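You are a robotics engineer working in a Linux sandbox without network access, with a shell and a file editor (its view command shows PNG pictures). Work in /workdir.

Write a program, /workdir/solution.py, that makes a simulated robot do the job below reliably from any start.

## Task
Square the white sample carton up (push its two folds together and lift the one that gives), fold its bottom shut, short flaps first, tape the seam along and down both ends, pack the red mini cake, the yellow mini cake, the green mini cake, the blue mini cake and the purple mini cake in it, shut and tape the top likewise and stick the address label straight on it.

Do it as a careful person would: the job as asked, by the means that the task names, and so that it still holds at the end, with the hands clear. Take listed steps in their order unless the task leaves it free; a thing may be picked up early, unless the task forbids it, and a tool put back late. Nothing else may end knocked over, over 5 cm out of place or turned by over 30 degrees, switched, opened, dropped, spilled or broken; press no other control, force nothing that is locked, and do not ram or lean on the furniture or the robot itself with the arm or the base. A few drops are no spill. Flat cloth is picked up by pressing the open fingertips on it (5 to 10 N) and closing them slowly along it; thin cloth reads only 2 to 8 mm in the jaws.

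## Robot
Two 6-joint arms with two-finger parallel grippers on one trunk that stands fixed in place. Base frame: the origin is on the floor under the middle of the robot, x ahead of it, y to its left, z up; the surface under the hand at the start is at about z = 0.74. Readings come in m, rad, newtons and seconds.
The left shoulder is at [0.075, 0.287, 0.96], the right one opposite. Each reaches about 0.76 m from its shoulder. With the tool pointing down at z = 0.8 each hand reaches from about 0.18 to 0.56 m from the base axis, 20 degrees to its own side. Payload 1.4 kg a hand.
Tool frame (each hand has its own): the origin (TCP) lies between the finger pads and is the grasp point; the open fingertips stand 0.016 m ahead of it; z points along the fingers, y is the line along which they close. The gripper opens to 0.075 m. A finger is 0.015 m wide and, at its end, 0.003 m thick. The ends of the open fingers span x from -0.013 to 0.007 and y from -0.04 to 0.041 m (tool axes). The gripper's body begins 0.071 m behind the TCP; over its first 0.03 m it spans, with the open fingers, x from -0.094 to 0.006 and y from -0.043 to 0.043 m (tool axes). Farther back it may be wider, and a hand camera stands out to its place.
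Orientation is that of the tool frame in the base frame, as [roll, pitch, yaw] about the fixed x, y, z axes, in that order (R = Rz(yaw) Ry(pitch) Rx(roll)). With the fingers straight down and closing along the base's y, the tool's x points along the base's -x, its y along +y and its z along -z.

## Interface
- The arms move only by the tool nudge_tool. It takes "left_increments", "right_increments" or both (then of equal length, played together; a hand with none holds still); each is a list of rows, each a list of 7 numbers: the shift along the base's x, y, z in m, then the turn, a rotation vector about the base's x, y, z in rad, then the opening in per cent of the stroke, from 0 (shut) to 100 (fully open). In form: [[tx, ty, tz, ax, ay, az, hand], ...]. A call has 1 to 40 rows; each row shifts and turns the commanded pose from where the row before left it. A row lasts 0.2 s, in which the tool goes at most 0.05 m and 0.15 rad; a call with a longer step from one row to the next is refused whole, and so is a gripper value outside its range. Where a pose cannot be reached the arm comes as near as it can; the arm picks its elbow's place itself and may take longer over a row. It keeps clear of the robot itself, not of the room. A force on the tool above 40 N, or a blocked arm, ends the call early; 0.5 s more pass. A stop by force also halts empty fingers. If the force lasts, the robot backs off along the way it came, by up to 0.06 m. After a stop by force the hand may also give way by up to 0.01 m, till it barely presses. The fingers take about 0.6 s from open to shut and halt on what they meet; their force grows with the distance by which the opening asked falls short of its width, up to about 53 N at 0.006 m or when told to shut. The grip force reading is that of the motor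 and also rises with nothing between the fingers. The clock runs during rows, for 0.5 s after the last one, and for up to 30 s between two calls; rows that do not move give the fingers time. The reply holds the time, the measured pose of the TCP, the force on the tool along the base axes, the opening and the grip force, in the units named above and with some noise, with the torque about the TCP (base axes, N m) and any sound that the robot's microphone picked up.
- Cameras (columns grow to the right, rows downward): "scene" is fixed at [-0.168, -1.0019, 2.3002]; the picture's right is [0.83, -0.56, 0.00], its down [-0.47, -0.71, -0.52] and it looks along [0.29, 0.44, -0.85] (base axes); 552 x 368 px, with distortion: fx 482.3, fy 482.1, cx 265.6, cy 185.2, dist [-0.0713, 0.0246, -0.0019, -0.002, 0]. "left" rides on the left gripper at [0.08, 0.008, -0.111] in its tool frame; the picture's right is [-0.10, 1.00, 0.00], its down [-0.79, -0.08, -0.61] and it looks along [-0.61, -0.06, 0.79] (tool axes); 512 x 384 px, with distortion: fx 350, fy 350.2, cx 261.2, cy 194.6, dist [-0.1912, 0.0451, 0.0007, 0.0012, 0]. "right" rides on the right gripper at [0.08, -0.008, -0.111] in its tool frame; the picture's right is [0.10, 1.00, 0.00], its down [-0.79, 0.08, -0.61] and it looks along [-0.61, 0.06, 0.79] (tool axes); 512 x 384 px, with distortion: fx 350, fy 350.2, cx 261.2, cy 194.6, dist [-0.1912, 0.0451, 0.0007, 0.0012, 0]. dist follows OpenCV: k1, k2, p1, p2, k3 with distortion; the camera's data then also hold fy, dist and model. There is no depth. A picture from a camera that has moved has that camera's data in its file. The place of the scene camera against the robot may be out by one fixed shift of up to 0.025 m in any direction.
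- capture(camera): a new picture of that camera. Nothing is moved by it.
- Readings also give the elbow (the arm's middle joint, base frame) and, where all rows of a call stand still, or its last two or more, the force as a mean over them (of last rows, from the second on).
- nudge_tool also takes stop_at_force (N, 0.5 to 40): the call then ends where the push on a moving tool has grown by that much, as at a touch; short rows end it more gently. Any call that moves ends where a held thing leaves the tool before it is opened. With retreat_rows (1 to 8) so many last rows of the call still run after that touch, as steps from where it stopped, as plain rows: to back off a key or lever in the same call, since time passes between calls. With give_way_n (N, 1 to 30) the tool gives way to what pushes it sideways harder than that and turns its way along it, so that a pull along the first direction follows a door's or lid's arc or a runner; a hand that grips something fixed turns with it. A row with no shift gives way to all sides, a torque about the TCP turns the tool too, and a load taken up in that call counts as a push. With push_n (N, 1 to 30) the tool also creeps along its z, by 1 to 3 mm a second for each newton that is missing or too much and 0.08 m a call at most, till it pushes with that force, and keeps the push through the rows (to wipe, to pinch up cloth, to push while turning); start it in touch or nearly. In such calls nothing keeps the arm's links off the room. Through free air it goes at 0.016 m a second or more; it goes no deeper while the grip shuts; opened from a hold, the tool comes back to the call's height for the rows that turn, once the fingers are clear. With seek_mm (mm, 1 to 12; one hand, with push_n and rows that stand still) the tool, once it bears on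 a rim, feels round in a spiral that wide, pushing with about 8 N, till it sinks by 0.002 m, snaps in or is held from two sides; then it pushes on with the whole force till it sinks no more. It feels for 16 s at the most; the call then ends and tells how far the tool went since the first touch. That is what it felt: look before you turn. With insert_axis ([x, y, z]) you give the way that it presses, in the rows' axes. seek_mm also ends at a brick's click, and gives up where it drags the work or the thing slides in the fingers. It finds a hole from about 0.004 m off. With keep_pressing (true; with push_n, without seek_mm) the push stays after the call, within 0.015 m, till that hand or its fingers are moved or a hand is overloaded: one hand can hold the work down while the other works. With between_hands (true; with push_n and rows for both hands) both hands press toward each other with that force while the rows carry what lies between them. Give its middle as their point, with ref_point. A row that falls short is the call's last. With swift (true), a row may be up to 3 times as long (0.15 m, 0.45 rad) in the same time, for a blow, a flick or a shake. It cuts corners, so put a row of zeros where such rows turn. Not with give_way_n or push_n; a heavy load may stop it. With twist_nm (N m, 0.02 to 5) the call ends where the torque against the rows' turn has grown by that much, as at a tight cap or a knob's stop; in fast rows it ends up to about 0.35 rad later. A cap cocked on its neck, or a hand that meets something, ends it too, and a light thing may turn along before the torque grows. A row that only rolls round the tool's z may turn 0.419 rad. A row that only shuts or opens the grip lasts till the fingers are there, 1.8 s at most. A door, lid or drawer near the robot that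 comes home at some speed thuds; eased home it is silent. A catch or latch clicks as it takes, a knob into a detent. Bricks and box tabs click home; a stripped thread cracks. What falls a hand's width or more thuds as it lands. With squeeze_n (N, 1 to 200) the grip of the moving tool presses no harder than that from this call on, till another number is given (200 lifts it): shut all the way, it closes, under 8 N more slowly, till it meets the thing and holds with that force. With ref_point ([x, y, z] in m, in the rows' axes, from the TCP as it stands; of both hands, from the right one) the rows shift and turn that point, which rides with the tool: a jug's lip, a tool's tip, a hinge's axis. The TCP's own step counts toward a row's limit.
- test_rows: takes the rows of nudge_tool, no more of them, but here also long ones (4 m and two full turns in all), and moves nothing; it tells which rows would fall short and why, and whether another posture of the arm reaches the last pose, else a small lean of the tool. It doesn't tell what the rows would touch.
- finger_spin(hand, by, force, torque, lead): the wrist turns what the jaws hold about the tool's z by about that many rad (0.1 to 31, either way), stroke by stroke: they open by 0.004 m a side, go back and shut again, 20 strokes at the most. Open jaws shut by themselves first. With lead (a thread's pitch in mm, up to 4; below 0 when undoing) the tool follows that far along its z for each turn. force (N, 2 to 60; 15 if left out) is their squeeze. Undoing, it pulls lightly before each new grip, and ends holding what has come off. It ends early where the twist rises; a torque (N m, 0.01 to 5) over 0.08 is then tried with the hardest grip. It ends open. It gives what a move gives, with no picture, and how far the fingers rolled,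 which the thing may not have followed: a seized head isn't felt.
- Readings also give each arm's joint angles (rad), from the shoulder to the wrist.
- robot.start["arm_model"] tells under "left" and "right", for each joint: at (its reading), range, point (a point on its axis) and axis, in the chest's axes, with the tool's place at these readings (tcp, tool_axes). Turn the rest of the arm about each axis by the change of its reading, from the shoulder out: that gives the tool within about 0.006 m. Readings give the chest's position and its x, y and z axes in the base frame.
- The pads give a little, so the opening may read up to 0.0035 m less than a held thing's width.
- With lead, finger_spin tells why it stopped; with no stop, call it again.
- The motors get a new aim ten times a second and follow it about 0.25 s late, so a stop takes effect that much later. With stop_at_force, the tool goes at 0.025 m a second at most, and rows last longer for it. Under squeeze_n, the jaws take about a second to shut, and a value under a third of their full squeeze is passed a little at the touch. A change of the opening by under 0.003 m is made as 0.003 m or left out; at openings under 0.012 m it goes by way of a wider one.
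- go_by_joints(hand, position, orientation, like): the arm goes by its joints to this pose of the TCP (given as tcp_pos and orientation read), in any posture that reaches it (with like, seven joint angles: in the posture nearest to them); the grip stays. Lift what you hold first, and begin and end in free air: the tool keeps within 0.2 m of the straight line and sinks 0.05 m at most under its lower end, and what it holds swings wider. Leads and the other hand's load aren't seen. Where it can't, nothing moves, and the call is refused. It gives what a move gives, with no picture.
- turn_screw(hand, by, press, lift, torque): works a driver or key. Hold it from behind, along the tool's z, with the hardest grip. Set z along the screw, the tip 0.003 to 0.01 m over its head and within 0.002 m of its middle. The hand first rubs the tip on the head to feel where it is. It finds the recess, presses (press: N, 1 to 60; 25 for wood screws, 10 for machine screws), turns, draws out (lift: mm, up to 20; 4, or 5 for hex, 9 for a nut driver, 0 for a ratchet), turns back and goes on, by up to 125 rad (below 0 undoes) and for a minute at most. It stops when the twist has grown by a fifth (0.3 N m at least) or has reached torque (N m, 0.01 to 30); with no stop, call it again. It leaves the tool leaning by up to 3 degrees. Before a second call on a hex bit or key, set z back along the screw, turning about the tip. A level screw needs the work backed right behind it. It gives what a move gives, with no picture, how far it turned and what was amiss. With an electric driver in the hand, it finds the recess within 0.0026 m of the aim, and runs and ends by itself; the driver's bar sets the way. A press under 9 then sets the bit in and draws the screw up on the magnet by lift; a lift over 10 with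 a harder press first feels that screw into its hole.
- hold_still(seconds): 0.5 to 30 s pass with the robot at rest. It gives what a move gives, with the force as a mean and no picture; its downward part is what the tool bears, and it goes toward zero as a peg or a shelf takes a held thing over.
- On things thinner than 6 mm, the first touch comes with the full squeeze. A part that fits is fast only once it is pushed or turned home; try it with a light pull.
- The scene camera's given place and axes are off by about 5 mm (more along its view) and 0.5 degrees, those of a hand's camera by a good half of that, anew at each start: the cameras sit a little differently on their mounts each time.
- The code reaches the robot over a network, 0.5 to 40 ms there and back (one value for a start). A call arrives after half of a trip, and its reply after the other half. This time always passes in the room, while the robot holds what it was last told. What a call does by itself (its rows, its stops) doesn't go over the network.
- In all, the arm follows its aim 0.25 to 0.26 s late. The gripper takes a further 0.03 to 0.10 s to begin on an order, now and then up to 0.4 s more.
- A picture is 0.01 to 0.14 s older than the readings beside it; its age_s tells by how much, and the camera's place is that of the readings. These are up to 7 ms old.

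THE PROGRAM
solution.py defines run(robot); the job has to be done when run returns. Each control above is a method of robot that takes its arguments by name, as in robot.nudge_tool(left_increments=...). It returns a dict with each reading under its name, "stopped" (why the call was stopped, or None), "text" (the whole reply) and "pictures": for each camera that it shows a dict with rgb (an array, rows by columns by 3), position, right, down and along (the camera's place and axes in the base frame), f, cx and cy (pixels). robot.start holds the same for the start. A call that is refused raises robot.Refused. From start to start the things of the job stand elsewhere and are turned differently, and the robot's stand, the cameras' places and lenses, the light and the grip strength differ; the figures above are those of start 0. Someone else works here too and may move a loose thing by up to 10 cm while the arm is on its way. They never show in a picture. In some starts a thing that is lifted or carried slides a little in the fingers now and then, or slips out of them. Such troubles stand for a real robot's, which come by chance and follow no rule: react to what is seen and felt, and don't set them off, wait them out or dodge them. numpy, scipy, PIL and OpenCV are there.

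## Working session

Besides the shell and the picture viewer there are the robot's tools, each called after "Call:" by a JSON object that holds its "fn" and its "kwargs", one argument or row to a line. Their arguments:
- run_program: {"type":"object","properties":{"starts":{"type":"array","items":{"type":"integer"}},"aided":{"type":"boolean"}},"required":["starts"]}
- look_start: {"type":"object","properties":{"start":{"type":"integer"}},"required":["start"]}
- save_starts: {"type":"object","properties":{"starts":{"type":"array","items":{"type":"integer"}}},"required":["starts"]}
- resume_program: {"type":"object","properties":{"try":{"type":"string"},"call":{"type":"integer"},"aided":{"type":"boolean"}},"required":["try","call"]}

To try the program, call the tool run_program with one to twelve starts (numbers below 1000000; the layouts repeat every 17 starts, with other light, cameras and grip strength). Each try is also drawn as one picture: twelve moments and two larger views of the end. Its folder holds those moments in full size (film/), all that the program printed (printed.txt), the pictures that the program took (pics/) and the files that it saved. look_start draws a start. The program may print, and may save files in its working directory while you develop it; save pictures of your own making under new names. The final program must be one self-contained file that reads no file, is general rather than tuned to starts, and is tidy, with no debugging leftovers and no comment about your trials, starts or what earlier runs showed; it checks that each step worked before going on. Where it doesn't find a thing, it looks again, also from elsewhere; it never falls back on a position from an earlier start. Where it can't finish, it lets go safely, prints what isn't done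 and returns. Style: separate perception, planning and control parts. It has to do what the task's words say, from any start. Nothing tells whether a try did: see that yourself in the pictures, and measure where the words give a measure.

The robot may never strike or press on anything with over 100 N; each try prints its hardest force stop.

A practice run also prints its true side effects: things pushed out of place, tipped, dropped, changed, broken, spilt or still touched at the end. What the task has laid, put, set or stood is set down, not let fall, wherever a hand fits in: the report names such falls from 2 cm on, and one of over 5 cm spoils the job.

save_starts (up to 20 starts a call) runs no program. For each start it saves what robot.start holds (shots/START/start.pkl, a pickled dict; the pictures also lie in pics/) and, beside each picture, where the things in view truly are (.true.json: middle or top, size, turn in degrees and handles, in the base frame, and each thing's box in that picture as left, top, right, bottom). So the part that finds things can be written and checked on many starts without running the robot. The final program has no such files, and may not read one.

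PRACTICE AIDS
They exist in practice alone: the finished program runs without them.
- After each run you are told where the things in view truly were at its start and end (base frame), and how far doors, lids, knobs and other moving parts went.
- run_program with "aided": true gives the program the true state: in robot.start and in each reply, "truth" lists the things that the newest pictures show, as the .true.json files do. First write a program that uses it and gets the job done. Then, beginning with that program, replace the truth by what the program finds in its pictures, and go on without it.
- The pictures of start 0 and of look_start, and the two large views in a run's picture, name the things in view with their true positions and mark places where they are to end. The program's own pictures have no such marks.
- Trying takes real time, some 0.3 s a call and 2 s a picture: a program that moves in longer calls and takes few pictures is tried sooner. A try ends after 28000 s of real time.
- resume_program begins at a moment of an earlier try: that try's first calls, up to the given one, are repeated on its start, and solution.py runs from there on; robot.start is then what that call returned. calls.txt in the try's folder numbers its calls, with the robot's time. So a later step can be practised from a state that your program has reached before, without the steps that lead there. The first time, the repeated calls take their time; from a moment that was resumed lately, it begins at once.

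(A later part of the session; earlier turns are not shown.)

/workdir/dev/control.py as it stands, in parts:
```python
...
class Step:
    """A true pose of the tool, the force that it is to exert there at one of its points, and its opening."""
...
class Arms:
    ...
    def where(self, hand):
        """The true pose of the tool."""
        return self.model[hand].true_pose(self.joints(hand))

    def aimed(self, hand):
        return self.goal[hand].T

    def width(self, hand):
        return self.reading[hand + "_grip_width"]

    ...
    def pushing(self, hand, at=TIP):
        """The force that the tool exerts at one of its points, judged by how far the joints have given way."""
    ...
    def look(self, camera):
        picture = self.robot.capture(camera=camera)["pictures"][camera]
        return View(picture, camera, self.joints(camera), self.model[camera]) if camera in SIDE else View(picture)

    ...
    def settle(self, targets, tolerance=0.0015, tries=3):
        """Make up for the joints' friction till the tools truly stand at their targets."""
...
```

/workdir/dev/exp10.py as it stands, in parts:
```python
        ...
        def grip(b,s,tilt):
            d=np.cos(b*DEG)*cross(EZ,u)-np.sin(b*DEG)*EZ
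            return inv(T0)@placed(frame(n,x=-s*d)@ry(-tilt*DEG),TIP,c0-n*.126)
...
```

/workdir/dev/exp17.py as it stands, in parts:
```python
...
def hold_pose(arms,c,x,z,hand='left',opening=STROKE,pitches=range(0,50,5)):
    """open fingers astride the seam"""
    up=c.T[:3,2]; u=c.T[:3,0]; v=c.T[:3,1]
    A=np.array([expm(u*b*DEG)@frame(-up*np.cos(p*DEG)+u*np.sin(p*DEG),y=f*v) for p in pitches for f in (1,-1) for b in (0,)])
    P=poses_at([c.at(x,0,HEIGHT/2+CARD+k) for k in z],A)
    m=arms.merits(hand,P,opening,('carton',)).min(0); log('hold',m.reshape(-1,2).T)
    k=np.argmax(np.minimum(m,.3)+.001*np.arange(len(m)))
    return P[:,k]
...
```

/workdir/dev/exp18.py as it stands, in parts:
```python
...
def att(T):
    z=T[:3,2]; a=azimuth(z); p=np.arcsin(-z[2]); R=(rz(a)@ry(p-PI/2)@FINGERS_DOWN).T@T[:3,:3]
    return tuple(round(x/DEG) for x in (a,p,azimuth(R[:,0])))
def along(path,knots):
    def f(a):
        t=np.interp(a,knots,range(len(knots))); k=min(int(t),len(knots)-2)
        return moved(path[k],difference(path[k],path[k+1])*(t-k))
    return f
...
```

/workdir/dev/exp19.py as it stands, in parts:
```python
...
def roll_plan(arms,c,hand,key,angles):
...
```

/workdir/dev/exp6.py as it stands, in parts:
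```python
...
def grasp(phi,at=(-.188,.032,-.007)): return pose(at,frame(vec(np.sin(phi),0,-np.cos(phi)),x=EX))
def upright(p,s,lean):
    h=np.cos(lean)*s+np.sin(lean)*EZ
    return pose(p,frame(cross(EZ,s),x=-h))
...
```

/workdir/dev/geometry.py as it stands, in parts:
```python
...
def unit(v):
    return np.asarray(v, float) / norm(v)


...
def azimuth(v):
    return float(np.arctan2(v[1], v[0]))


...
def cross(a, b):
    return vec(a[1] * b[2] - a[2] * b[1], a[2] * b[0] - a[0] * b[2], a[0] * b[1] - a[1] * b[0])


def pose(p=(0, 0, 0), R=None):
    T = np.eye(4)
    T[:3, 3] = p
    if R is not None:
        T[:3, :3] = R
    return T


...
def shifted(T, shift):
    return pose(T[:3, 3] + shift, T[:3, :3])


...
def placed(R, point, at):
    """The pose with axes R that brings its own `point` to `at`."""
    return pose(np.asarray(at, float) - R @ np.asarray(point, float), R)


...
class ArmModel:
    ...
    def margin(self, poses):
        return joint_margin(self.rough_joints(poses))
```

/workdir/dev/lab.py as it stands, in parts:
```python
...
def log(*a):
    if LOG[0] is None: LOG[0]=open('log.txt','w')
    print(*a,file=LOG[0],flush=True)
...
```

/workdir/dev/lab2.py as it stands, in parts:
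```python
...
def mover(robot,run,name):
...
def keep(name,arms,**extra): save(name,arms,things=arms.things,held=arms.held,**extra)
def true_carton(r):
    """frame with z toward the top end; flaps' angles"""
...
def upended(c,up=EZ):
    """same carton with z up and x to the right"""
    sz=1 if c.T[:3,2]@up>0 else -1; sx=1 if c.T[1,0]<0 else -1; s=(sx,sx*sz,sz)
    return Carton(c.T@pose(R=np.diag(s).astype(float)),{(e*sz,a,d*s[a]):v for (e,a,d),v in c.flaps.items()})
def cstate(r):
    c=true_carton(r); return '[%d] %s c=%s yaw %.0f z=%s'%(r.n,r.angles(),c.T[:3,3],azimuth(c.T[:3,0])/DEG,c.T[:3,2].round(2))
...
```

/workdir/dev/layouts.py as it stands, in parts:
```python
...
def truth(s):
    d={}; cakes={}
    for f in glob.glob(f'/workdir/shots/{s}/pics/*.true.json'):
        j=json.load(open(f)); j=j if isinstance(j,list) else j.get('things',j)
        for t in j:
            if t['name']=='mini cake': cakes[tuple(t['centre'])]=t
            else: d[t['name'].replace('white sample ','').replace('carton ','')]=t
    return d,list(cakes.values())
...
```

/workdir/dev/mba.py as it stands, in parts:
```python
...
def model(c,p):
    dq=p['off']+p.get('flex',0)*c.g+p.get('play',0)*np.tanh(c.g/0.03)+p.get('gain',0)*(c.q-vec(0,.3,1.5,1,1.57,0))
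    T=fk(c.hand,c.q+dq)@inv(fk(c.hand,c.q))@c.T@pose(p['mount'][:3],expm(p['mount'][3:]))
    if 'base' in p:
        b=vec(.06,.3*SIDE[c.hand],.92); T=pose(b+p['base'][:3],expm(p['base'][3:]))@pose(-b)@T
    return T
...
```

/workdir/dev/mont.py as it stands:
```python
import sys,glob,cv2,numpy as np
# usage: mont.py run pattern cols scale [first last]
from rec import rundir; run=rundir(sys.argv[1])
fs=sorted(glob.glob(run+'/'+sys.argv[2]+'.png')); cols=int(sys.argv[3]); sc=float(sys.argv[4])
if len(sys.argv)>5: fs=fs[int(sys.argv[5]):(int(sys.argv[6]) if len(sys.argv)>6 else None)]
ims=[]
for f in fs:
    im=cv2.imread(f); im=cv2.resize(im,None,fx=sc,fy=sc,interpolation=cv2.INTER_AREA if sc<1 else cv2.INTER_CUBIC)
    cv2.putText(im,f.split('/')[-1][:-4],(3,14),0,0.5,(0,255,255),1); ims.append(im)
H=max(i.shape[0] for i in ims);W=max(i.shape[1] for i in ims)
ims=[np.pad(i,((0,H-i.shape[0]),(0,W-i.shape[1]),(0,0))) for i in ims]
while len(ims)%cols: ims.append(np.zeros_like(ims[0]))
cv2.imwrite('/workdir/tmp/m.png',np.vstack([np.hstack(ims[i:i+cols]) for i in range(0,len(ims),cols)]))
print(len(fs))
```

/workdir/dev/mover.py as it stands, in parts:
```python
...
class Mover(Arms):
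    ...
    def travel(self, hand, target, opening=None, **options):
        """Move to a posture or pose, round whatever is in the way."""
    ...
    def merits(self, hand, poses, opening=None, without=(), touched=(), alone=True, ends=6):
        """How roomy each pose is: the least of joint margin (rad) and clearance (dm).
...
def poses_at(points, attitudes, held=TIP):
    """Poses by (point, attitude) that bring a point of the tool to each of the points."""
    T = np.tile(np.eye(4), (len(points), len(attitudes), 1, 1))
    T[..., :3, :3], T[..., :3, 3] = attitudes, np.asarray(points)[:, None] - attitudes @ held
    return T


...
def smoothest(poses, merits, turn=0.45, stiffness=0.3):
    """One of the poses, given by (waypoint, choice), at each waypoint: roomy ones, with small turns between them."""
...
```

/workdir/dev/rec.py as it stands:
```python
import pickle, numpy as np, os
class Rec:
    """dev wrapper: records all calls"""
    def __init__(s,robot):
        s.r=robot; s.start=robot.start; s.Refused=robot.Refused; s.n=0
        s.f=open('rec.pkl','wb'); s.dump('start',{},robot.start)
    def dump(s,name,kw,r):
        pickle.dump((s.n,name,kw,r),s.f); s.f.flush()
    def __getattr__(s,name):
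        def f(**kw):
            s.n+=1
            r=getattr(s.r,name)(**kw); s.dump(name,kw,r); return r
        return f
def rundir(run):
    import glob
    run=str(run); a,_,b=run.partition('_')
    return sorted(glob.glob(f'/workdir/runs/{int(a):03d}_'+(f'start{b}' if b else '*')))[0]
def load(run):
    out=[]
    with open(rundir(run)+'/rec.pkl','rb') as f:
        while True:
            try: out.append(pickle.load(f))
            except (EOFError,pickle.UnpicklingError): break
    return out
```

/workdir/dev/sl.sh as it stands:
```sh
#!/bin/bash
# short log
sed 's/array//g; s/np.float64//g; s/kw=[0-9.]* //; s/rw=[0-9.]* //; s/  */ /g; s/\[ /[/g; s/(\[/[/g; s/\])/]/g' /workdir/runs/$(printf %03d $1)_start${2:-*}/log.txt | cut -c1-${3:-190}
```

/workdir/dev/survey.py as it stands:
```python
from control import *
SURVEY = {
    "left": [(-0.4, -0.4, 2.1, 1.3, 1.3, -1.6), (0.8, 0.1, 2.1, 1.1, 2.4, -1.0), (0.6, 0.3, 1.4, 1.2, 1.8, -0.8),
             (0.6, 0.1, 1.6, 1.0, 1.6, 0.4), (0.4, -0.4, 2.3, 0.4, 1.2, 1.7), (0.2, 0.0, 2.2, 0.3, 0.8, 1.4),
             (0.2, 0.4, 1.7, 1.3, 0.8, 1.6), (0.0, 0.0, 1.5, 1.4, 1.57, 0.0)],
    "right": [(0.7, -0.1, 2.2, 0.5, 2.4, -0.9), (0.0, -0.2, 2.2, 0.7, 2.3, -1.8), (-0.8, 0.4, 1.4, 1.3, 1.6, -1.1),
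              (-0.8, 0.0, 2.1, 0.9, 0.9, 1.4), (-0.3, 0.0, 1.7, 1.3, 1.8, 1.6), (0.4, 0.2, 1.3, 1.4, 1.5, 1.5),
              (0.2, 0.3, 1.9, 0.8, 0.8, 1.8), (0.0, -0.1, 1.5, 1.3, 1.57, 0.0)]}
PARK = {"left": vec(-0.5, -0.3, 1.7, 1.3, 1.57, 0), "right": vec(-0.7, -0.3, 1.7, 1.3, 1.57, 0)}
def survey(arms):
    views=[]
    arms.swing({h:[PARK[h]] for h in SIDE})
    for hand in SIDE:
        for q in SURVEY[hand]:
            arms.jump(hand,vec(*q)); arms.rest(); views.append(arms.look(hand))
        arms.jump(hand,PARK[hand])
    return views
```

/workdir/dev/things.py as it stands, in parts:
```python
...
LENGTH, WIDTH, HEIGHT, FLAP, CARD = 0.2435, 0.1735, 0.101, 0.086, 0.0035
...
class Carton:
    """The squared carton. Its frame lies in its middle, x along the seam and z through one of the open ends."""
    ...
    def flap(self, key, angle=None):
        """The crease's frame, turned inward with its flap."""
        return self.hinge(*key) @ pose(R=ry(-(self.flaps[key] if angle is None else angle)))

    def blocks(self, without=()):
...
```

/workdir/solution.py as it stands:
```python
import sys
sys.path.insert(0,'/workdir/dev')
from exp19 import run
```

View /workdir/tmp/m.png

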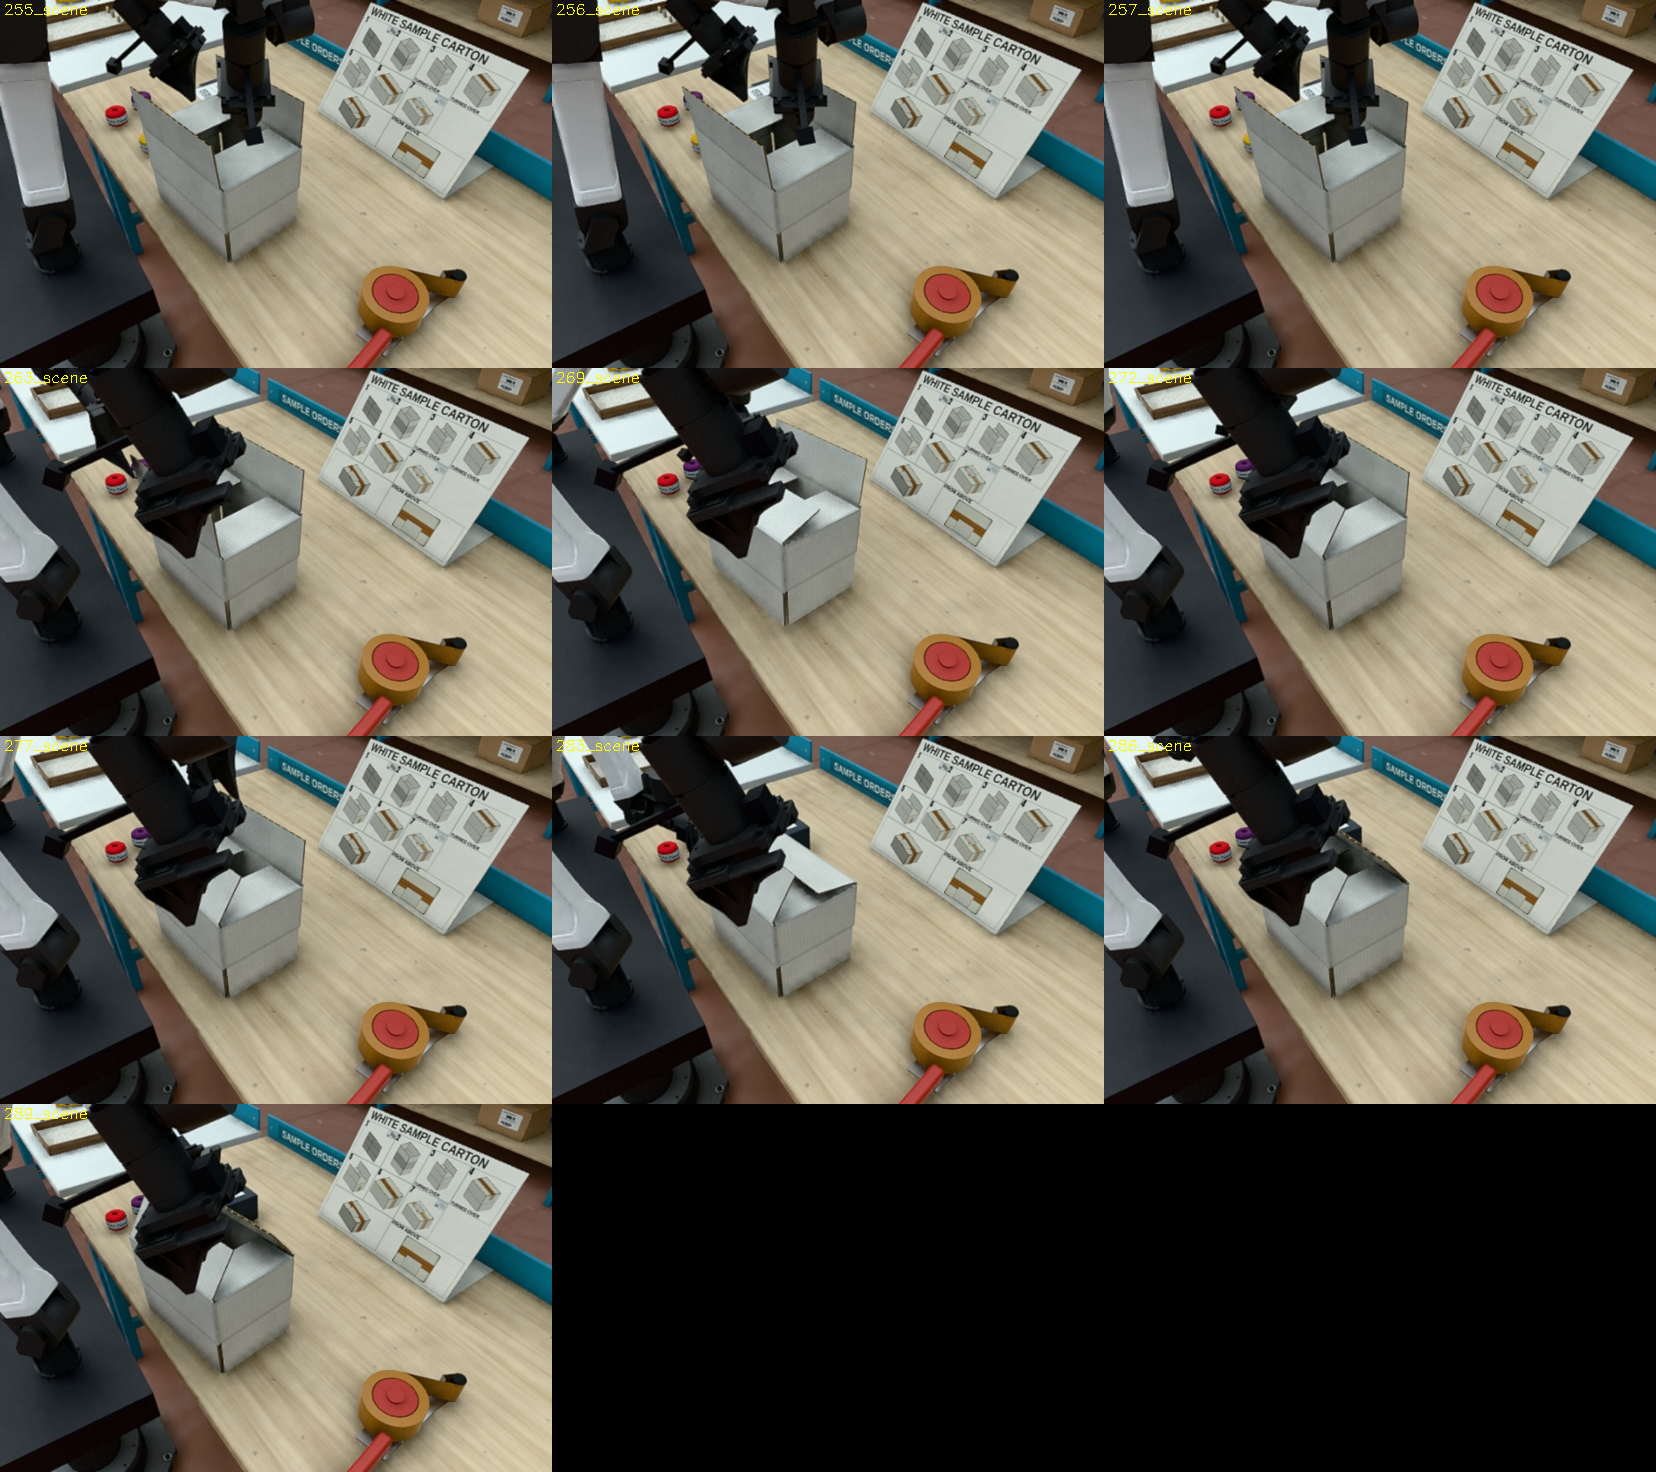

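```bash
cd /workdir
cd dev; cat > exp20.py <<'EOF'
from exp19 import *
from exp6 import grasp,upright
def push_plan(arms,c,hand,key,angles,rho=.07,s=0,opening=0):
    pt=lambda a: tf(c.flap(key,a*DEG),(CARD/2+.002,s,rho))
    poses=poses_at([pt(a) for a in angles],ATTITUDES); M=[]
    for a,P in zip(angles,poses):
        b=Carton(c.T,{**c.flaps,key:a*DEG})
        M.append(np.minimum(arms.merits(hand,P,opening,('carton',),b.blocks(),alone=False,ends=2),-ATTITUDES[:,:,2]@b.flap(key)[:3,0]-.6))
    P,m=smoothest(poses,M); log('push',m,[att(T) for T in P]); f=along(P,angles)
    return lambda a: placed(f(a)[:3,:3],TIP,pt(a))
def run(robot):
    r,arms,_=mover(robot,'35_3','long'); arms.look('scene')
    def see(tag,look=True):
        if look: arms.look('scene')
        log(tag,cstate(r),[arms.pushing(h).round(1) for h in SIDE],arms.width('left'))
        arms.things['carton']=upended(true_carton(r)); return arms.things['carton']
    c=see('start')
    key=(1,1,1); a0=c.flaps[key]/DEG; P=roll_plan(arms,c,'left',key,(a0,50))
    arms.travel('left',P(a0)@pose((0,0,-.06)),.025); arms.go('left',P(a0),speed=.06)
    arms.go('left',Step(P(a0),opening=0),rest=3); c=see('shut',0)
    near=(1,1,-1); S=push_plan(arms,c,'right',near,(15,35,60,90),s=.01)
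    arms.travel('right',S(15),0)
    arms.go('right',S(30),*[Step(S(a),-3.5*c.flap(near,a*DEG)[:3,0]) for a in (45,60,75,90)],Step(S(90),-8*EZ),speed=.06); c=see('pushed')
    arms.go('left',Step(P(a0),opening=.025),P(a0)@pose((0,0,-.06))); c=see('free',0)
    H=hold_pose(arms,c,-.075,(0,),pitches=range(20,60,5))[0]
    at=lambda y,z: shifted(H,y*c.T[:3,1]+z*EZ)
    arms.travel('left',at(.025,.075),STROKE)
    arms.go('left',at(.02,.05),Step(at(0,.035),-3*EZ),Step(at(0,0),-10*EZ),speed=.04); c=see('held')
    arms.go('right',S(90),shifted(S(90),.05*EZ)); c=see('alone',0)
    keep('hold',arms)
    g=r.truth['red tape gun']; G=pose(g['centre'],rz(g['yaw']*DEG))@pose((.1415,-.0505,0))
    H=grasp(25*DEG); T=G@H; com=tf(inv(H),(-.125,.045,0)); m=arms.model['right']; RP=inv(H)[:3,3]
    arms.travel('right',shifted(T,.10*EZ),.05)
    arms.go('right',T); arms.settle({'right':T})
    arms.grip('right',0,5); m.load=(.42,com); del arms.things['gun']
    arms.go('right',shifted(T,.09*EZ),speed=.05); see('gun')
    keep('gun',arms)
    for e in range(20,181,20):
        log(e,[m.margin(upright(c.at(x,0,z),-c.T[:3,0],e*DEG)@H).round(2) for x,z in ((.136,0),(.136,.06),(0,.066),(-.136,.06),(-.136,0))])
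EOF
time python dry.py exp20 35_3 245; cut -c1-200 ../tmp/dry/log.txt | grep -v kbf| sed 's/np.float64//g'; sed -i 's/from exp[0-9]* /from exp20 /' ../solution.py
```

```text
ck hold 258
ck gun 264
dry ok, 33 s
roll (10, 0.055, 1) [0.747 0.6   0.72 ]
push 0.2659216948940757 [(15, 40, -75), (15, 40, -75), (15, 50, -75), (15, 60, -75)]
hold [[-0.493 -0.397  0.063  0.259  0.388  0.491  0.58   0.659]
 [-0.524 -0.526 -0.533 -0.545 -0.563 -0.587 -0.617 -0.655]]
ck hold 258
ck gun 264
20 [(0.41), (0.5), (0.22), (0.12), (0.12)]
40 [(0.54), (0.75), (0.44), (0.29), (0.29)]
60 [(0.7), (0.95), (0.78), (0.52), (0.52)]
80 [(0.86), (0.89), (0.9), (0.79), (0.84)]
100 [(0.82), (0.8), (0.92), (0.93), (0.8)]
120 [(0.53), (0.53), (0.78), (0.81), (0.58)]
140 [(0.32), (0.32), (0.48), (0.56), (0.38)]
160 [(0.15), (0.15), (0.28), (0.35), (0.29)]
180 [(0.02), (0.02), (0.1), (-0.31), (-0.54)]
real	0m1.274s
user	0m1.358s
sys	0m0.138s
```

Call:
{"fn": "resume_program", "kwargs": {
  "try": "035_start3",
  "call": 245,
  "aided": true
}}

```text
start 3: the program ran to its end; ended at 305 s after 20 calls; force stops 0; side effects: so carton back bottom is still touched; so carton front bottom is still touched; so gun is still touched; picture: runs/036_start3/film.png
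truly, at the start (base frame, m): white sample carton middle [0.372, -0.214, 0.742], turned -88.0 degrees; mini cake middle [0.294, 0.19, 0.76], turned 18.0 degrees; white sample carton inside top [0.327, -0.216, 0.828], turned -88.0 degrees; mini cake middle [0.327, 0.031, 0.76], turned -106.0 degrees; mini cake middle [0.42, -0.016, 0.76], turned -171.0 degrees; mini cake middle [0.541, -0.087, 0.76], turned 9.0 degrees; mini cake middle [0.376, 0.221, 0.76], turned -108.0 degrees; address label middle [0.537, 0.071, 0.815], turned -88.0 degrees; white sample carton left bottom flap middle [0.28, -0.183, 0.749], turned to 0.0 degrees (shut 90.0, open 0.0); white sample carton left wall middle [0.37, -0.179, 0.749], turned to 2.0 degrees (shut 90.0, open 0.0); white sample carton front bottom flap middle [0.278, -0.218, 0.742], turned to 0.0 degrees (shut 90.0, open 0.0); white sample carton left top flap middle [0.46, -0.175, 0.749], turned to 0.0 degrees (shut 90.0, open 0.0); white sample carton front top flap middle [0.465, -0.21, 0.742], turned to 0.0 degrees (shut 90.0, open 0.0); white sample carton back bottom flap middle [0.285, -0.388, 0.752], turned to 0.0 degrees (shut 90.0, open 0.0); white sample carton back wall middle [0.379, -0.384, 0.752], turned to 178.0 degrees (shut 90.0, open 0.0); white sample carton right bottom flap middle [0.29, -0.423, 0.745], turned to -0.0 degrees (shut 90.0, open 0.0)
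truly, at the end (base frame, m): white sample carton middle [0.309, -0.249, 0.876], turned -83.0 degrees; mini cake middle [0.294, 0.19, 0.76], turned 18.0 degrees; white sample carton inside top [0.395, -0.237, 0.921], turned -83.0 degrees; address label middle [0.537, 0.071, 0.815], turned -88.0 degrees; white sample carton left bottom flap middle [0.384, -0.163, 0.922], turned to 91.4 degrees (shut 90.0, open 0.0); red tape gun middle [0.46, -0.623, 0.845], turned 12.0 degrees; white sample carton left wall middle [0.38, -0.12, 0.876], turned to 87.7 degrees (shut 90.0, open 0.0); white sample carton back bottom flap middle [0.44, -0.238, 0.936], turned to 78.3 degrees (shut 90.0, open 0.0); white sample carton front bottom flap middle [0.352, -0.243, 0.928], turned to 89.0 degrees (shut 90.0, open 0.0); white sample carton back wall middle [0.482, -0.233, 0.876], turned to 92.3 degrees (shut 90.0, open 0.0); white sample carton right bottom flap middle [0.407, -0.319, 0.922], turned to 91.6 degrees (shut 90.0, open 0.0); white sample carton front top flap middle [0.31, -0.249, 0.783], turned to 0.8 degrees (shut 90.0, open 0.0); white sample carton right wall middle [0.411, -0.361, 0.876], turned to 87.7 degrees (shut 90.0, open 0.0); white sample carton right top flap middle [0.411, -0.361, 0.787], turned to 0.0 degrees (shut 90.0, open 0.0); label feeder middle [0.563, 0.072, 0.777], turned -88.0 degrees
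truly, parts that move: white sample carton left bottom flap turns from 90 (shut) to 0 (open) degrees: 0 at the start, 0 to 91.6 on the way, 91.4 at the end; white sample carton left wall turns from 90 (shut) to 0 (open) degrees: 2 at the start, 2 to 89 on the way, 87.7 at the end; white sample carton front bottom flap turns from 90 (shut) to 0 (open) degrees: 0 at the start, -4.6 to 90.3 on the way, 89 at the end; white sample carton left top flap turns from 90 (shut) to 0 (open) degrees: 0 at the start, 0 to 1.2 on the way, 1.1 at the end; white sample carton front top flap turns from 90 (shut) to 0 (open) degrees: 0 at the start, -0.3 to 1.5 on the way, 0.8 at the end; white sample carton back bottom flap turns from 90 (shut) to 0 (open) degrees: 0 at the start, -5.8 to 78.7 on the way, 78.3 at the end; white sample carton back wall turns from 90 (shut) to 0 (open) degrees: 178 at the start, 91 to 178 on the way, 92.3 at the end; white sample carton right bottom flap turns from 90 (shut) to 0 (open) degrees: -0 at the start, -0 to 91.9 on the way, 91.6 at the end
ck hold 258
ck gun 265
```

```bash
cd /workdir/dev && ./sl.sh 36 3 230 | head -14; python mont.py 36_3 'pics/*scene' 3 .8 -3
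```

```text
start [247] kbf=38.1 ktf=1.1 fbf=35.1 ftf=0.2 lbf=91.5 ltf=1.2 lw=87.8 rbf=91.7 c=[0.387 -0.243 0.876] yaw -83 z=[-0. -0. -1.] [[-3.4, 4.7, 1.6], [-0.5, 0.5, 2.3]] 0.0196
roll (10, 0.055, 1) [0.745 0.6 0.717]
shut [250] kbf=38.1 ktf=1.1 fbf=35.1 ftf=0.2 lbf=91.4 ltf=1.2 lw=87.7 rbf=91.6 c=[0.393 -0.241 0.877] yaw -84 z=[0.01 0. -1. ] [[2.2, -4.1, -1. ], [-0.5, 0.5, 2.3]] 0.0028
push 0.2682361049351203 [(15, 40, -75), (15, 40, -75), (15, 50, -75), (15, 60, -75)]
pushed [253] kbf=38.2 fbf=90.3 ftf=-0.2 lbf=91.4 ltf=1.2 lw=87.7 rbf=91.6 c=[0.397 -0.24 0.876] yaw -83 z=[-0. 0. -1.] [[1.3, -3.3, -0.6], [0.1, 0.1, -7.3]] 0.0028
free [254] kbf=38.1 fbf=90.3 ftf=-0.3 lbf=91.4 ltf=1.2 lw=87.7 rbf=91.6 c=[0.397 -0.24 0.876] yaw -83 z=[-0. 0. -1.] [[-2.6, 4.5, 1.5], [0.1, 0.1, -7.3]] 0.0248
hold [[-0.507 -0.411 0.013 0.236 0.37 0.476 0.566 0.646]
 [-0.512 -0.514 -0.521 -0.534 -0.552 -0.576 -0.607 -0.644]]
held [257] kbf=78.7 fbf=90.3 ftf=-0.2 lbf=91.4 ltf=1.2 lw=87.7 rbf=91.6 c=[0.397 -0.24 0.876] yaw -83 z=[-0. 0. -1.] [[-1.7, -0. , -9.3], [0.1, 0.1, -7.3]] 0.0749
alone [258] kbf=78.7 ktf=1.0 fbf=89.2 lbf=91.4 ltf=1.2 lw=87.7 rbf=91.6 c=[0.396 -0.241 0.876] yaw -83 z=[-0. 0. -1.] [[-1.7, -0. , -9.3], [-2.3, 0.7, 3.5]] 0.0749
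ck hold 258
gun [265] kbf=78.3 ktf=0.2 fbf=89.0 ftf=0.8 lbf=91.4 ltf=1.1 lw=87.7 rbf=91.6 c=[0.395 -0.241 0.876] yaw -83 z=[-0. 0. -1.] [[-1.6, -0. , -9.4], [-0.8, -0. , 1.7]] 0.0749
ck gun 265
20 [(0.44), (0.51), (0.23), (0.12), (0.12)]
3
```

View /workdir/tmp/m.png

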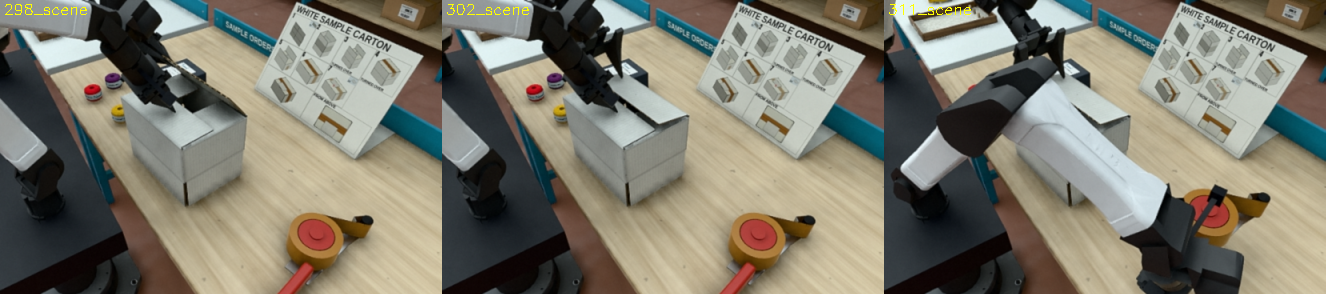

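```bash
cd /workdir/dev; cat > exp21.py <<'EOF'
from exp20 import *
H=grasp(25*DEG); RP=inv(H)[:3,3]; R_=.012
X,Z=LENGTH/2+CARD/2,HEIGHT/2+CARD/2
def profile(c,t):
    """t: length from the right top edge (negative on the wall); the corner takes .02"""
    if t<0: n,p=EX,vec(X,0,Z+t)
    elif t<.02: a=t/.02*PI/2; n,p=vec(np.cos(a),0,np.sin(a)),vec(X,0,Z)
    elif t<.02+2*X: n,p=EZ,vec(X-(t-.02),0,Z)
    elif t<.04+2*X: a=(t-.02-2*X)/.02*PI/2; n,p=vec(-np.sin(a),0,np.cos(a)),vec(-X,0,Z)
    else: n,p=-EX,vec(-X,0,Z-(t-.04-2*X))
    return c.at(*p),c.T[:3,:3]@n
def gun_step(c,t,e,F,out=0,pull=0):
    p,n=profile(c,t); s=cross(n,c.T[:3,1])*-1
    return Step(upright(p+n*(R_+out),-unit(c.T[:3,0]*vec(1,1,0)),e*DEG)@H,-F*n+pull*s,RP)
def run(robot):
    r,arms,_=mover(robot,'36_3','gun'); c=arms.things['carton']
    def see(tag,look=True):
        if look: arms.look('scene')
        W=arms.where('right')@inv(H); g=r.now.get('red tape gun',{})
        log(tag,cstate(r),'roller',tf(inv(c.T),W[:3,3]),'err',tf(W,(-.1415,.0505,0))-g.get('centre',np.nan),'push',arms.pushing('right',RP).round(1),[k for k in r.now if 'tape' in k and 'gun' not in k])
    arms.go('left',Step(arms.aimed('left'),-18*EZ))
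    arms.held['right']=np.c_[tf(inv(H),[(0,0,0),(-.04,.015,0),(-.1045,.059,0),(-.28,.032,0)]),(.03,.035,.06,.02)]
    arms.travel('right',gun_step(c,-.055,135,0,.04).T,speed=.15,turn=.5); see('near')
    keep('near',arms)
    arms.go('right',gun_step(c,-.055,135,0,.003),speed=.05); arms.settle({'right':gun_step(c,-.055,135,0,.003).T}); see('at',0)
    arms.go('right',gun_step(c,-.055,135,6),speed=.05,rest=4); see('press')
    arms.look('right')
    for t,e in ((-.03,135),(-.005,135),(.02,120),(.05,100),(.09,90)):
        arms.go('right',gun_step(c,t-.01,e,6),gun_step(c,t,e,6),speed=.04); see((t,e))
    arms.look('right'); arms.look('left')
    keep('laid',arms)
EOF
time python dry.py exp21 36_3 265; sed -i 's/from exp[0-9]* /from exp21 /' ../solution.py
```

```text
ck near 268
ck laid 286
dry ok, 23 s
real	0m0.597s
user	0m0.632s
sys	0m0.071s
```

Call:
{"fn": "resume_program", "kwargs": {
  "try": "036_start3",
  "call": 265,
  "aided": true
}}

```text
start 3: the program ran to its end; ended at 329 s after 21 calls; force stops 0; side effects: so carton back bottom is still touched; so carton front bottom is still touched; so gun is still touched; picture: runs/037_start3/film.png
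truly, at the start (base frame, m): white sample carton middle [0.372, -0.214, 0.742], turned -88.0 degrees; mini cake middle [0.294, 0.19, 0.76], turned 18.0 degrees; white sample carton inside top [0.327, -0.216, 0.828], turned -88.0 degrees; mini cake middle [0.327, 0.031, 0.76], turned -106.0 degrees; mini cake middle [0.42, -0.016, 0.76], turned -171.0 degrees; mini cake middle [0.541, -0.087, 0.76], turned 9.0 degrees; mini cake middle [0.376, 0.221, 0.76], turned -108.0 degrees; address label middle [0.537, 0.071, 0.815], turned -88.0 degrees; white sample carton left bottom flap middle [0.28, -0.183, 0.749], turned to 0.0 degrees (shut 90.0, open 0.0); white sample carton left wall middle [0.37, -0.179, 0.749], turned to 2.0 degrees (shut 90.0, open 0.0); white sample carton front bottom flap middle [0.278, -0.218, 0.742], turned to 0.0 degrees (shut 90.0, open 0.0); white sample carton left top flap middle [0.46, -0.175, 0.749], turned to 0.0 degrees (shut 90.0, open 0.0); white sample carton front top flap middle [0.465, -0.21, 0.742], turned to 0.0 degrees (shut 90.0, open 0.0); white sample carton back bottom flap middle [0.285, -0.388, 0.752], turned to 0.0 degrees (shut 90.0, open 0.0); white sample carton back wall middle [0.379, -0.384, 0.752], turned to 178.0 degrees (shut 90.0, open 0.0); white sample carton right bottom flap middle [0.29, -0.423, 0.745], turned to -0.0 degrees (shut 90.0, open 0.0)
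truly, at the end (base frame, m): white sample carton middle [0.308, -0.243, 0.881], turned -83.0 degrees; mini cake middle [0.294, 0.19, 0.76], turned 18.0 degrees; white sample carton inside top [0.394, -0.23, 0.926], turned -83.0 degrees; mini cake middle [0.327, 0.031, 0.76], turned -106.0 degrees; mini cake middle [0.376, 0.221, 0.76], turned -108.0 degrees; address label middle [0.537, 0.071, 0.815], turned -88.0 degrees; white sample carton left bottom flap middle [0.383, -0.155, 0.924], turned to 91.4 degrees (shut 90.0, open 0.0); white sample carton left wall middle [0.379, -0.114, 0.876], turned to 87.7 degrees (shut 90.0, open 0.0); red tape gun middle [0.402, -0.395, 1.065], turned -111.0 degrees; white sample carton back bottom flap middle [0.438, -0.23, 0.932], turned to 90.3 degrees (shut 90.0, open 0.0); white sample carton front bottom flap middle [0.35, -0.235, 0.931], turned to 90.3 degrees (shut 90.0, open 0.0); white sample carton back wall middle [0.481, -0.227, 0.881], turned to 92.3 degrees (shut 90.0, open 0.0); white sample carton right bottom flap middle [0.406, -0.311, 0.93], turned to 91.6 degrees (shut 90.0, open 0.0); white sample carton front top flap middle [0.309, -0.247, 0.787], turned to 1.0 degrees (shut 90.0, open 0.0); white sample carton right wall middle [0.41, -0.356, 0.886], turned to 87.7 degrees (shut 90.0, open 0.0); white sample carton right top flap middle [0.41, -0.359, 0.796], turned to 0.0 degrees (shut 90.0, open 0.0)
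truly, parts that move: white sample carton left bottom flap turns from 90 (shut) to 0 (open) degrees: 0 at the start, 0 to 91.5 on the way, 91.4 at the end; white sample carton left wall turns from 90 (shut) to 0 (open) degrees: 2 at the start, 2 to 87.8 on the way, 87.7 at the end; white sample carton front bottom flap turns from 90 (shut) to 0 (open) degrees: 0 at the start, 0 to 90.3 on the way, 90.3 at the end; white sample carton left top flap turns from 90 (shut) to 0 (open) degrees: 0 at the start, 0 to 0 on the way, 0 at the end; white sample carton front top flap turns from 90 (shut) to 0 (open) degrees: 0 at the start, -0.3 to 1.7 on the way, 1 at the end; white sample carton back bottom flap turns from 90 (shut) to 0 (open) degrees: 0 at the start, 0 to 90.3 on the way, 90.3 at the end; white sample carton back wall turns from 90 (shut) to 0 (open) degrees: 178 at the start, 92.2 to 178 on the way, 92.3 at the end; white sample carton right bottom flap turns from 90 (shut) to 0 (open) degrees: -0 at the start, -0 to 91.7 on the way, 91.6 at the end
ck near 268
ck laid 286
```

```bash
cd /workdir/dev && ./sl.sh 37 3 260; python mont.py 37_3 'pics/*' 4 .8 -12
```

```text
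near [268] kbf=90.3 fbf=90.3 ftf=1.7 lbf=91.4 lw=87.7 rbf=91.6 c=[0.394 -0.241 0.876] yaw -83 z=[0. 0. -1.] roller [0.181 -0.003 -0.002] err [0.001 -0.004 -0. ] push [2.5 1.7 -1. ] []
ck near 268
at [271] kbf=90.3 fbf=90.3 ftf=1.7 lbf=91.4 lw=87.7 rbf=91.6 c=[0.394 -0.241 0.876] yaw -83 z=[0. 0. -1.] roller [0.14 0. -0.003] err [0. -0.003 0. ] push [4.3 1.7 -0.1] []
press [273] kbf=90.3 fbf=90.3 ftf=1.6 lbf=91.4 lw=87.7 rbf=91.6 c=[0.394 -0.24 0.877] yaw -83 z=[0. -0. -1.] roller [0.135 -0.003 -0.002] err [-0. -0. -0.] push [2.5 6.7 0.1] []
TEXT 275 heard: rip
(-0.03, 135) [276] kbf=90.3 fbf=90.3 ftf=1.6 lbf=91.4 lw=87.7 rbf=91.6 c=[0.394 -0.236 0.88 ] yaw -83 z=[0.01 -0.03 -1. ] roller [0.131 -0.006 0.015] err [-0. -0. 0.001] push [2.9 5.7 1.2] []
(-0.005, 135) [278] kbf=90.3 fbf=90.3 ftf=1.6 lbf=91.4 lw=87.7 rbf=91.6 c=[0.394 -0.236 0.881] yaw -83 z=[0. -0.04 -1. ] roller [0.13 -0.007 0.04 ] err [-0. -0.001 0.001] push [3.3 5.6 1.3] []
TEXT 279 heard: rip
(0.02, 120) [280] kbf=90.3 fbf=90.3 ftf=1.0 lbf=91.4 lw=87.7 rbf=91.6 c=[0.395 -0.241 0.876] yaw -83 z=[0. 0. -1.] roller [0.153 -0.009 0.028] err [-0. -0.002 0.001] push [1.1 0.6 -0.4] []
(0.05, 100) [282] kbf=90.3 fbf=90.3 ftf=1.0 lbf=91.4 lw=87.7 rbf=91.6 c=[0.395 -0.24 0.876] yaw -83 z=[0. 0. -1.] roller [0.133 -0.018 0.034] err [-0.002 0.001 0.001] push [0.2 2.7 -0.6] []
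(0.09, 90) [284] kbf=90.3 fbf=90.3 ftf=1.0 lbf=91.4 lw=87.7 rbf=91.6 c=[0.395 -0.235 0.881] yaw -83 z=[0. -0.04 -1. ] roller [0.123 -0.022 0.042] err [-0.002 0.004 0.001] push [-1.5 5.9 0. ] []
ck laid 286
11
```

View /workdir/tmp/m.png

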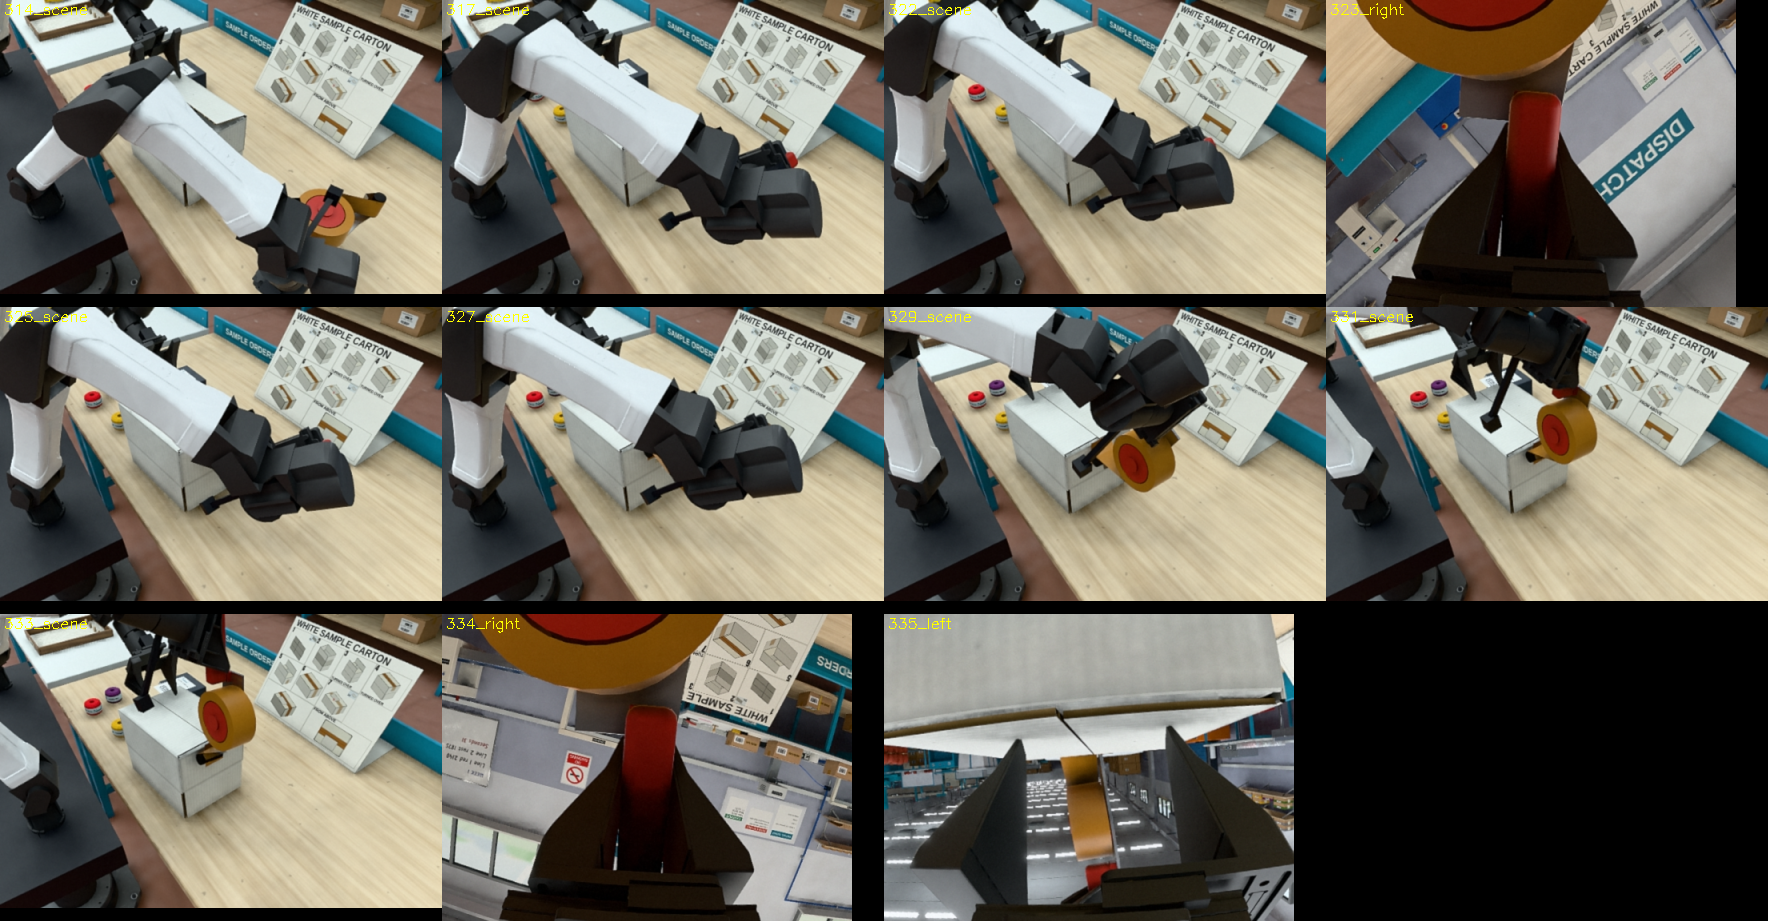

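```bash
cd /workdir
cd dev; cat > crop.py <<'EOF'
import sys,glob,cv2,numpy as np
from rec import rundir
# crop.py run x0 y0 x1 y1 scale cols names...
run=rundir(sys.argv[1]); x0,y0,x1,y1=map(int,sys.argv[2:6]); sc=float(sys.argv[6]); cols=int(sys.argv[7]); ims=[]
for n in sys.argv[8:]:
    for f in sorted(glob.glob(run+'/pics/'+n+'*.png')):
        im=cv2.resize(cv2.imread(f)[y0:y1,x0:x1],None,fx=sc,fy=sc,interpolation=cv2.INTER_CUBIC); cv2.putText(im,f.split('/')[-1][:-4],(3,14),0,0.5,(0,255,255),1); ims.append(im)
while len(ims)%cols: ims.append(np.zeros_like(ims[0]))
cv2.imwrite('/workdir/tmp/m.png',np.vstack([np.hstack(ims[i:i+cols]) for i in range(0,len(ims),cols)]))
EOF
python crop.py 37_3 180 100 340 260 3 3 329 331 333
python - <<'EOF'
from lab import *
for n,name,kw,r in load('37_3'):
    if name=='nudge_tool': print(n,r['right_contact_force'],r['right_torque'],[l for l in r['text'].split('\n') if 'heard' in l],r.get('sound'),r.get('heard'))
print(r.keys())
EOF
```

```text
266 [-0.8, -0.2, -6.5] [-0.14, 0.29, -0.05] [] None None
267 [-0.2, -4.5, -3.0] [-0.11, -0.08, 0.09] [] None None
269 [2.1, -4.6, -4.2] [-0.15, -0.04, 0.07] [] None None
270 [1.2, -4.3, -4.4] [-0.13, -0.03, 0.04] [] None None
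271 [2.0, -4.6, -4.5] [-0.14, -0.05, 0.05] [] None None
272 [0.5, -3.4, -3.4] [-0.76, -0.09, -0.04] [] None None
275 [0.9, -5.5, -6.9] [-0.81, -0.19, -0.02] ['heard: rip'] None rip
277 [1.2, -4.0, -6.6] [-0.75, -0.1, -0.14] [] None None
279 [1.6, -4.1, -2.2] [0.0, -0.07, 0.02] ['heard: rip'] None rip
281 [3.0, -6.7, -0.6] [-0.31, -0.02, 0.14] [] None None
283 [3.6, -7.4, -1.6] [-0.98, -0.2, 0.26] [] None None
dict_keys(['stopped', 'text', 'taken', 'truth', 'pictures'])
```

View /workdir/tmp/m.png

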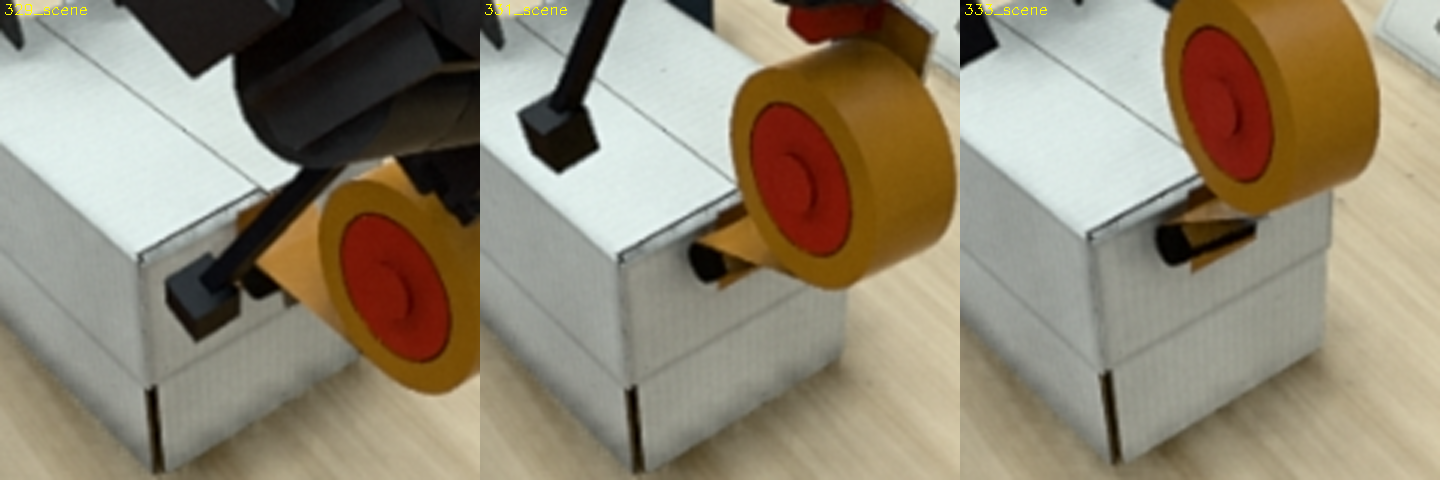

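```bash
cd /workdir/dev; cat > exp22.py <<'EOF'
from exp21 import *
def run(robot):
    r,arms,_=mover(robot,'37_3','near'); c=arms.things['carton']; R=c.T[:3,:3]; s=-unit(R[:,0]*vec(1,1,0))
    bias=np.zeros(3)
    def roller(): return tf(inv(c.T),tf(arms.where('right'),RP))
    def see(tag,look=True):
        heard=arms.reading.get('heard')
        if look: arms.look('scene')
        k=upended(true_carton(r))
        log(tag,r.n,'box',tf(inv(c.T),k.T[:3,3]),'%.0f'%(azimuth(k.T[:3,0])/DEG),k.T[:3,2].round(2),[round(k.flaps[1,1,j]/DEG) for j in (1,-1)],'roller',tf(inv(k.T),tf(arms.where('right'),RP)),'push',(R.T@arms.pushing('right',RP)).round(1),'bias',bias,heard)
    def G(x,z,e,fx=0,fz=0): return Step(upright(c.at(*(vec(x,0,z)+bias)),s,e*DEG)@H,R@vec(fx,0,fz),RP)
    def to(x,z,e,fx=0,fz=0,free=(1,1,1),look=True,speed=.05):
        arms.go('right',G(x,z,e,fx,fz),speed=speed)
        bias[:]+=.6*(vec(x,0,z)-roller())*free; see((round(x,3),round(z,3),e,fx,fz),look)
    W=X+R_; T=Z+R_
    to(W+.004,Z-.055,135,look=0); to(W,Z-.055,135,-5,0,(0,1,1),0)
    to(W,Z-.03,135,-5,3,(0,1,0),0); to(W,Z-.005,130,-5,3,(0,1,0),0)
    to(W,T+.004,120,-3,3,(0,1,0),0); to(W-.004,T+.012,110,0,3,(0,1,0))
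    to(X-.008,T+.006,100,-3,0,(0,1,0),0); to(X-.015,T,90,-3,-7,(0,1,0))
    to(X-.045,T,90,-3,-8,(1,1,0),0); to(X-.08,T,90,-3,-8,(1,1,0)); arms.look('left')
    keep('begun',arms,bias=bias)
    A=arms.aimed('left'); arms.go('left',A,shifted(A,.03*EZ),shifted(A,.06*EZ+.12*EY)); see('left off'); arms.look('left')
    arms.go('left',shifted(A,-.03*EZ+.33*EY+.1*EX))
    for x in (.01,-.03,-.07,-.105): to(x,T,80,-3,-14,(1,1,0),x<-.1)
    keep('along',arms,bias=bias)
    to(-X,T,60,-3,-12,(1,1,0),0); to(-W-.003,T-.002,45,-2,-3,(0,1,0),0); to(-W-.003,Z-.01,35,0,-3,(0,1,0)); arms.look('left')
    to(-W,Z-.03,35,1,-3,(0,1,0),0); to(-W,Z-.055,35,1,-3,(0,1,0)); arms.look('left')
    keep('down',arms,bias=bias)
EOF
time python dry.py exp22 37_3 268; sed -i 's/from exp[0-9]* /from exp22 /' ../solution.py
```

```text
ck begun 282
ck along 291
ck down 300
dry ok, 33 s
real	0m0.480s
user	0m0.560s
sys	0m0.077s
```

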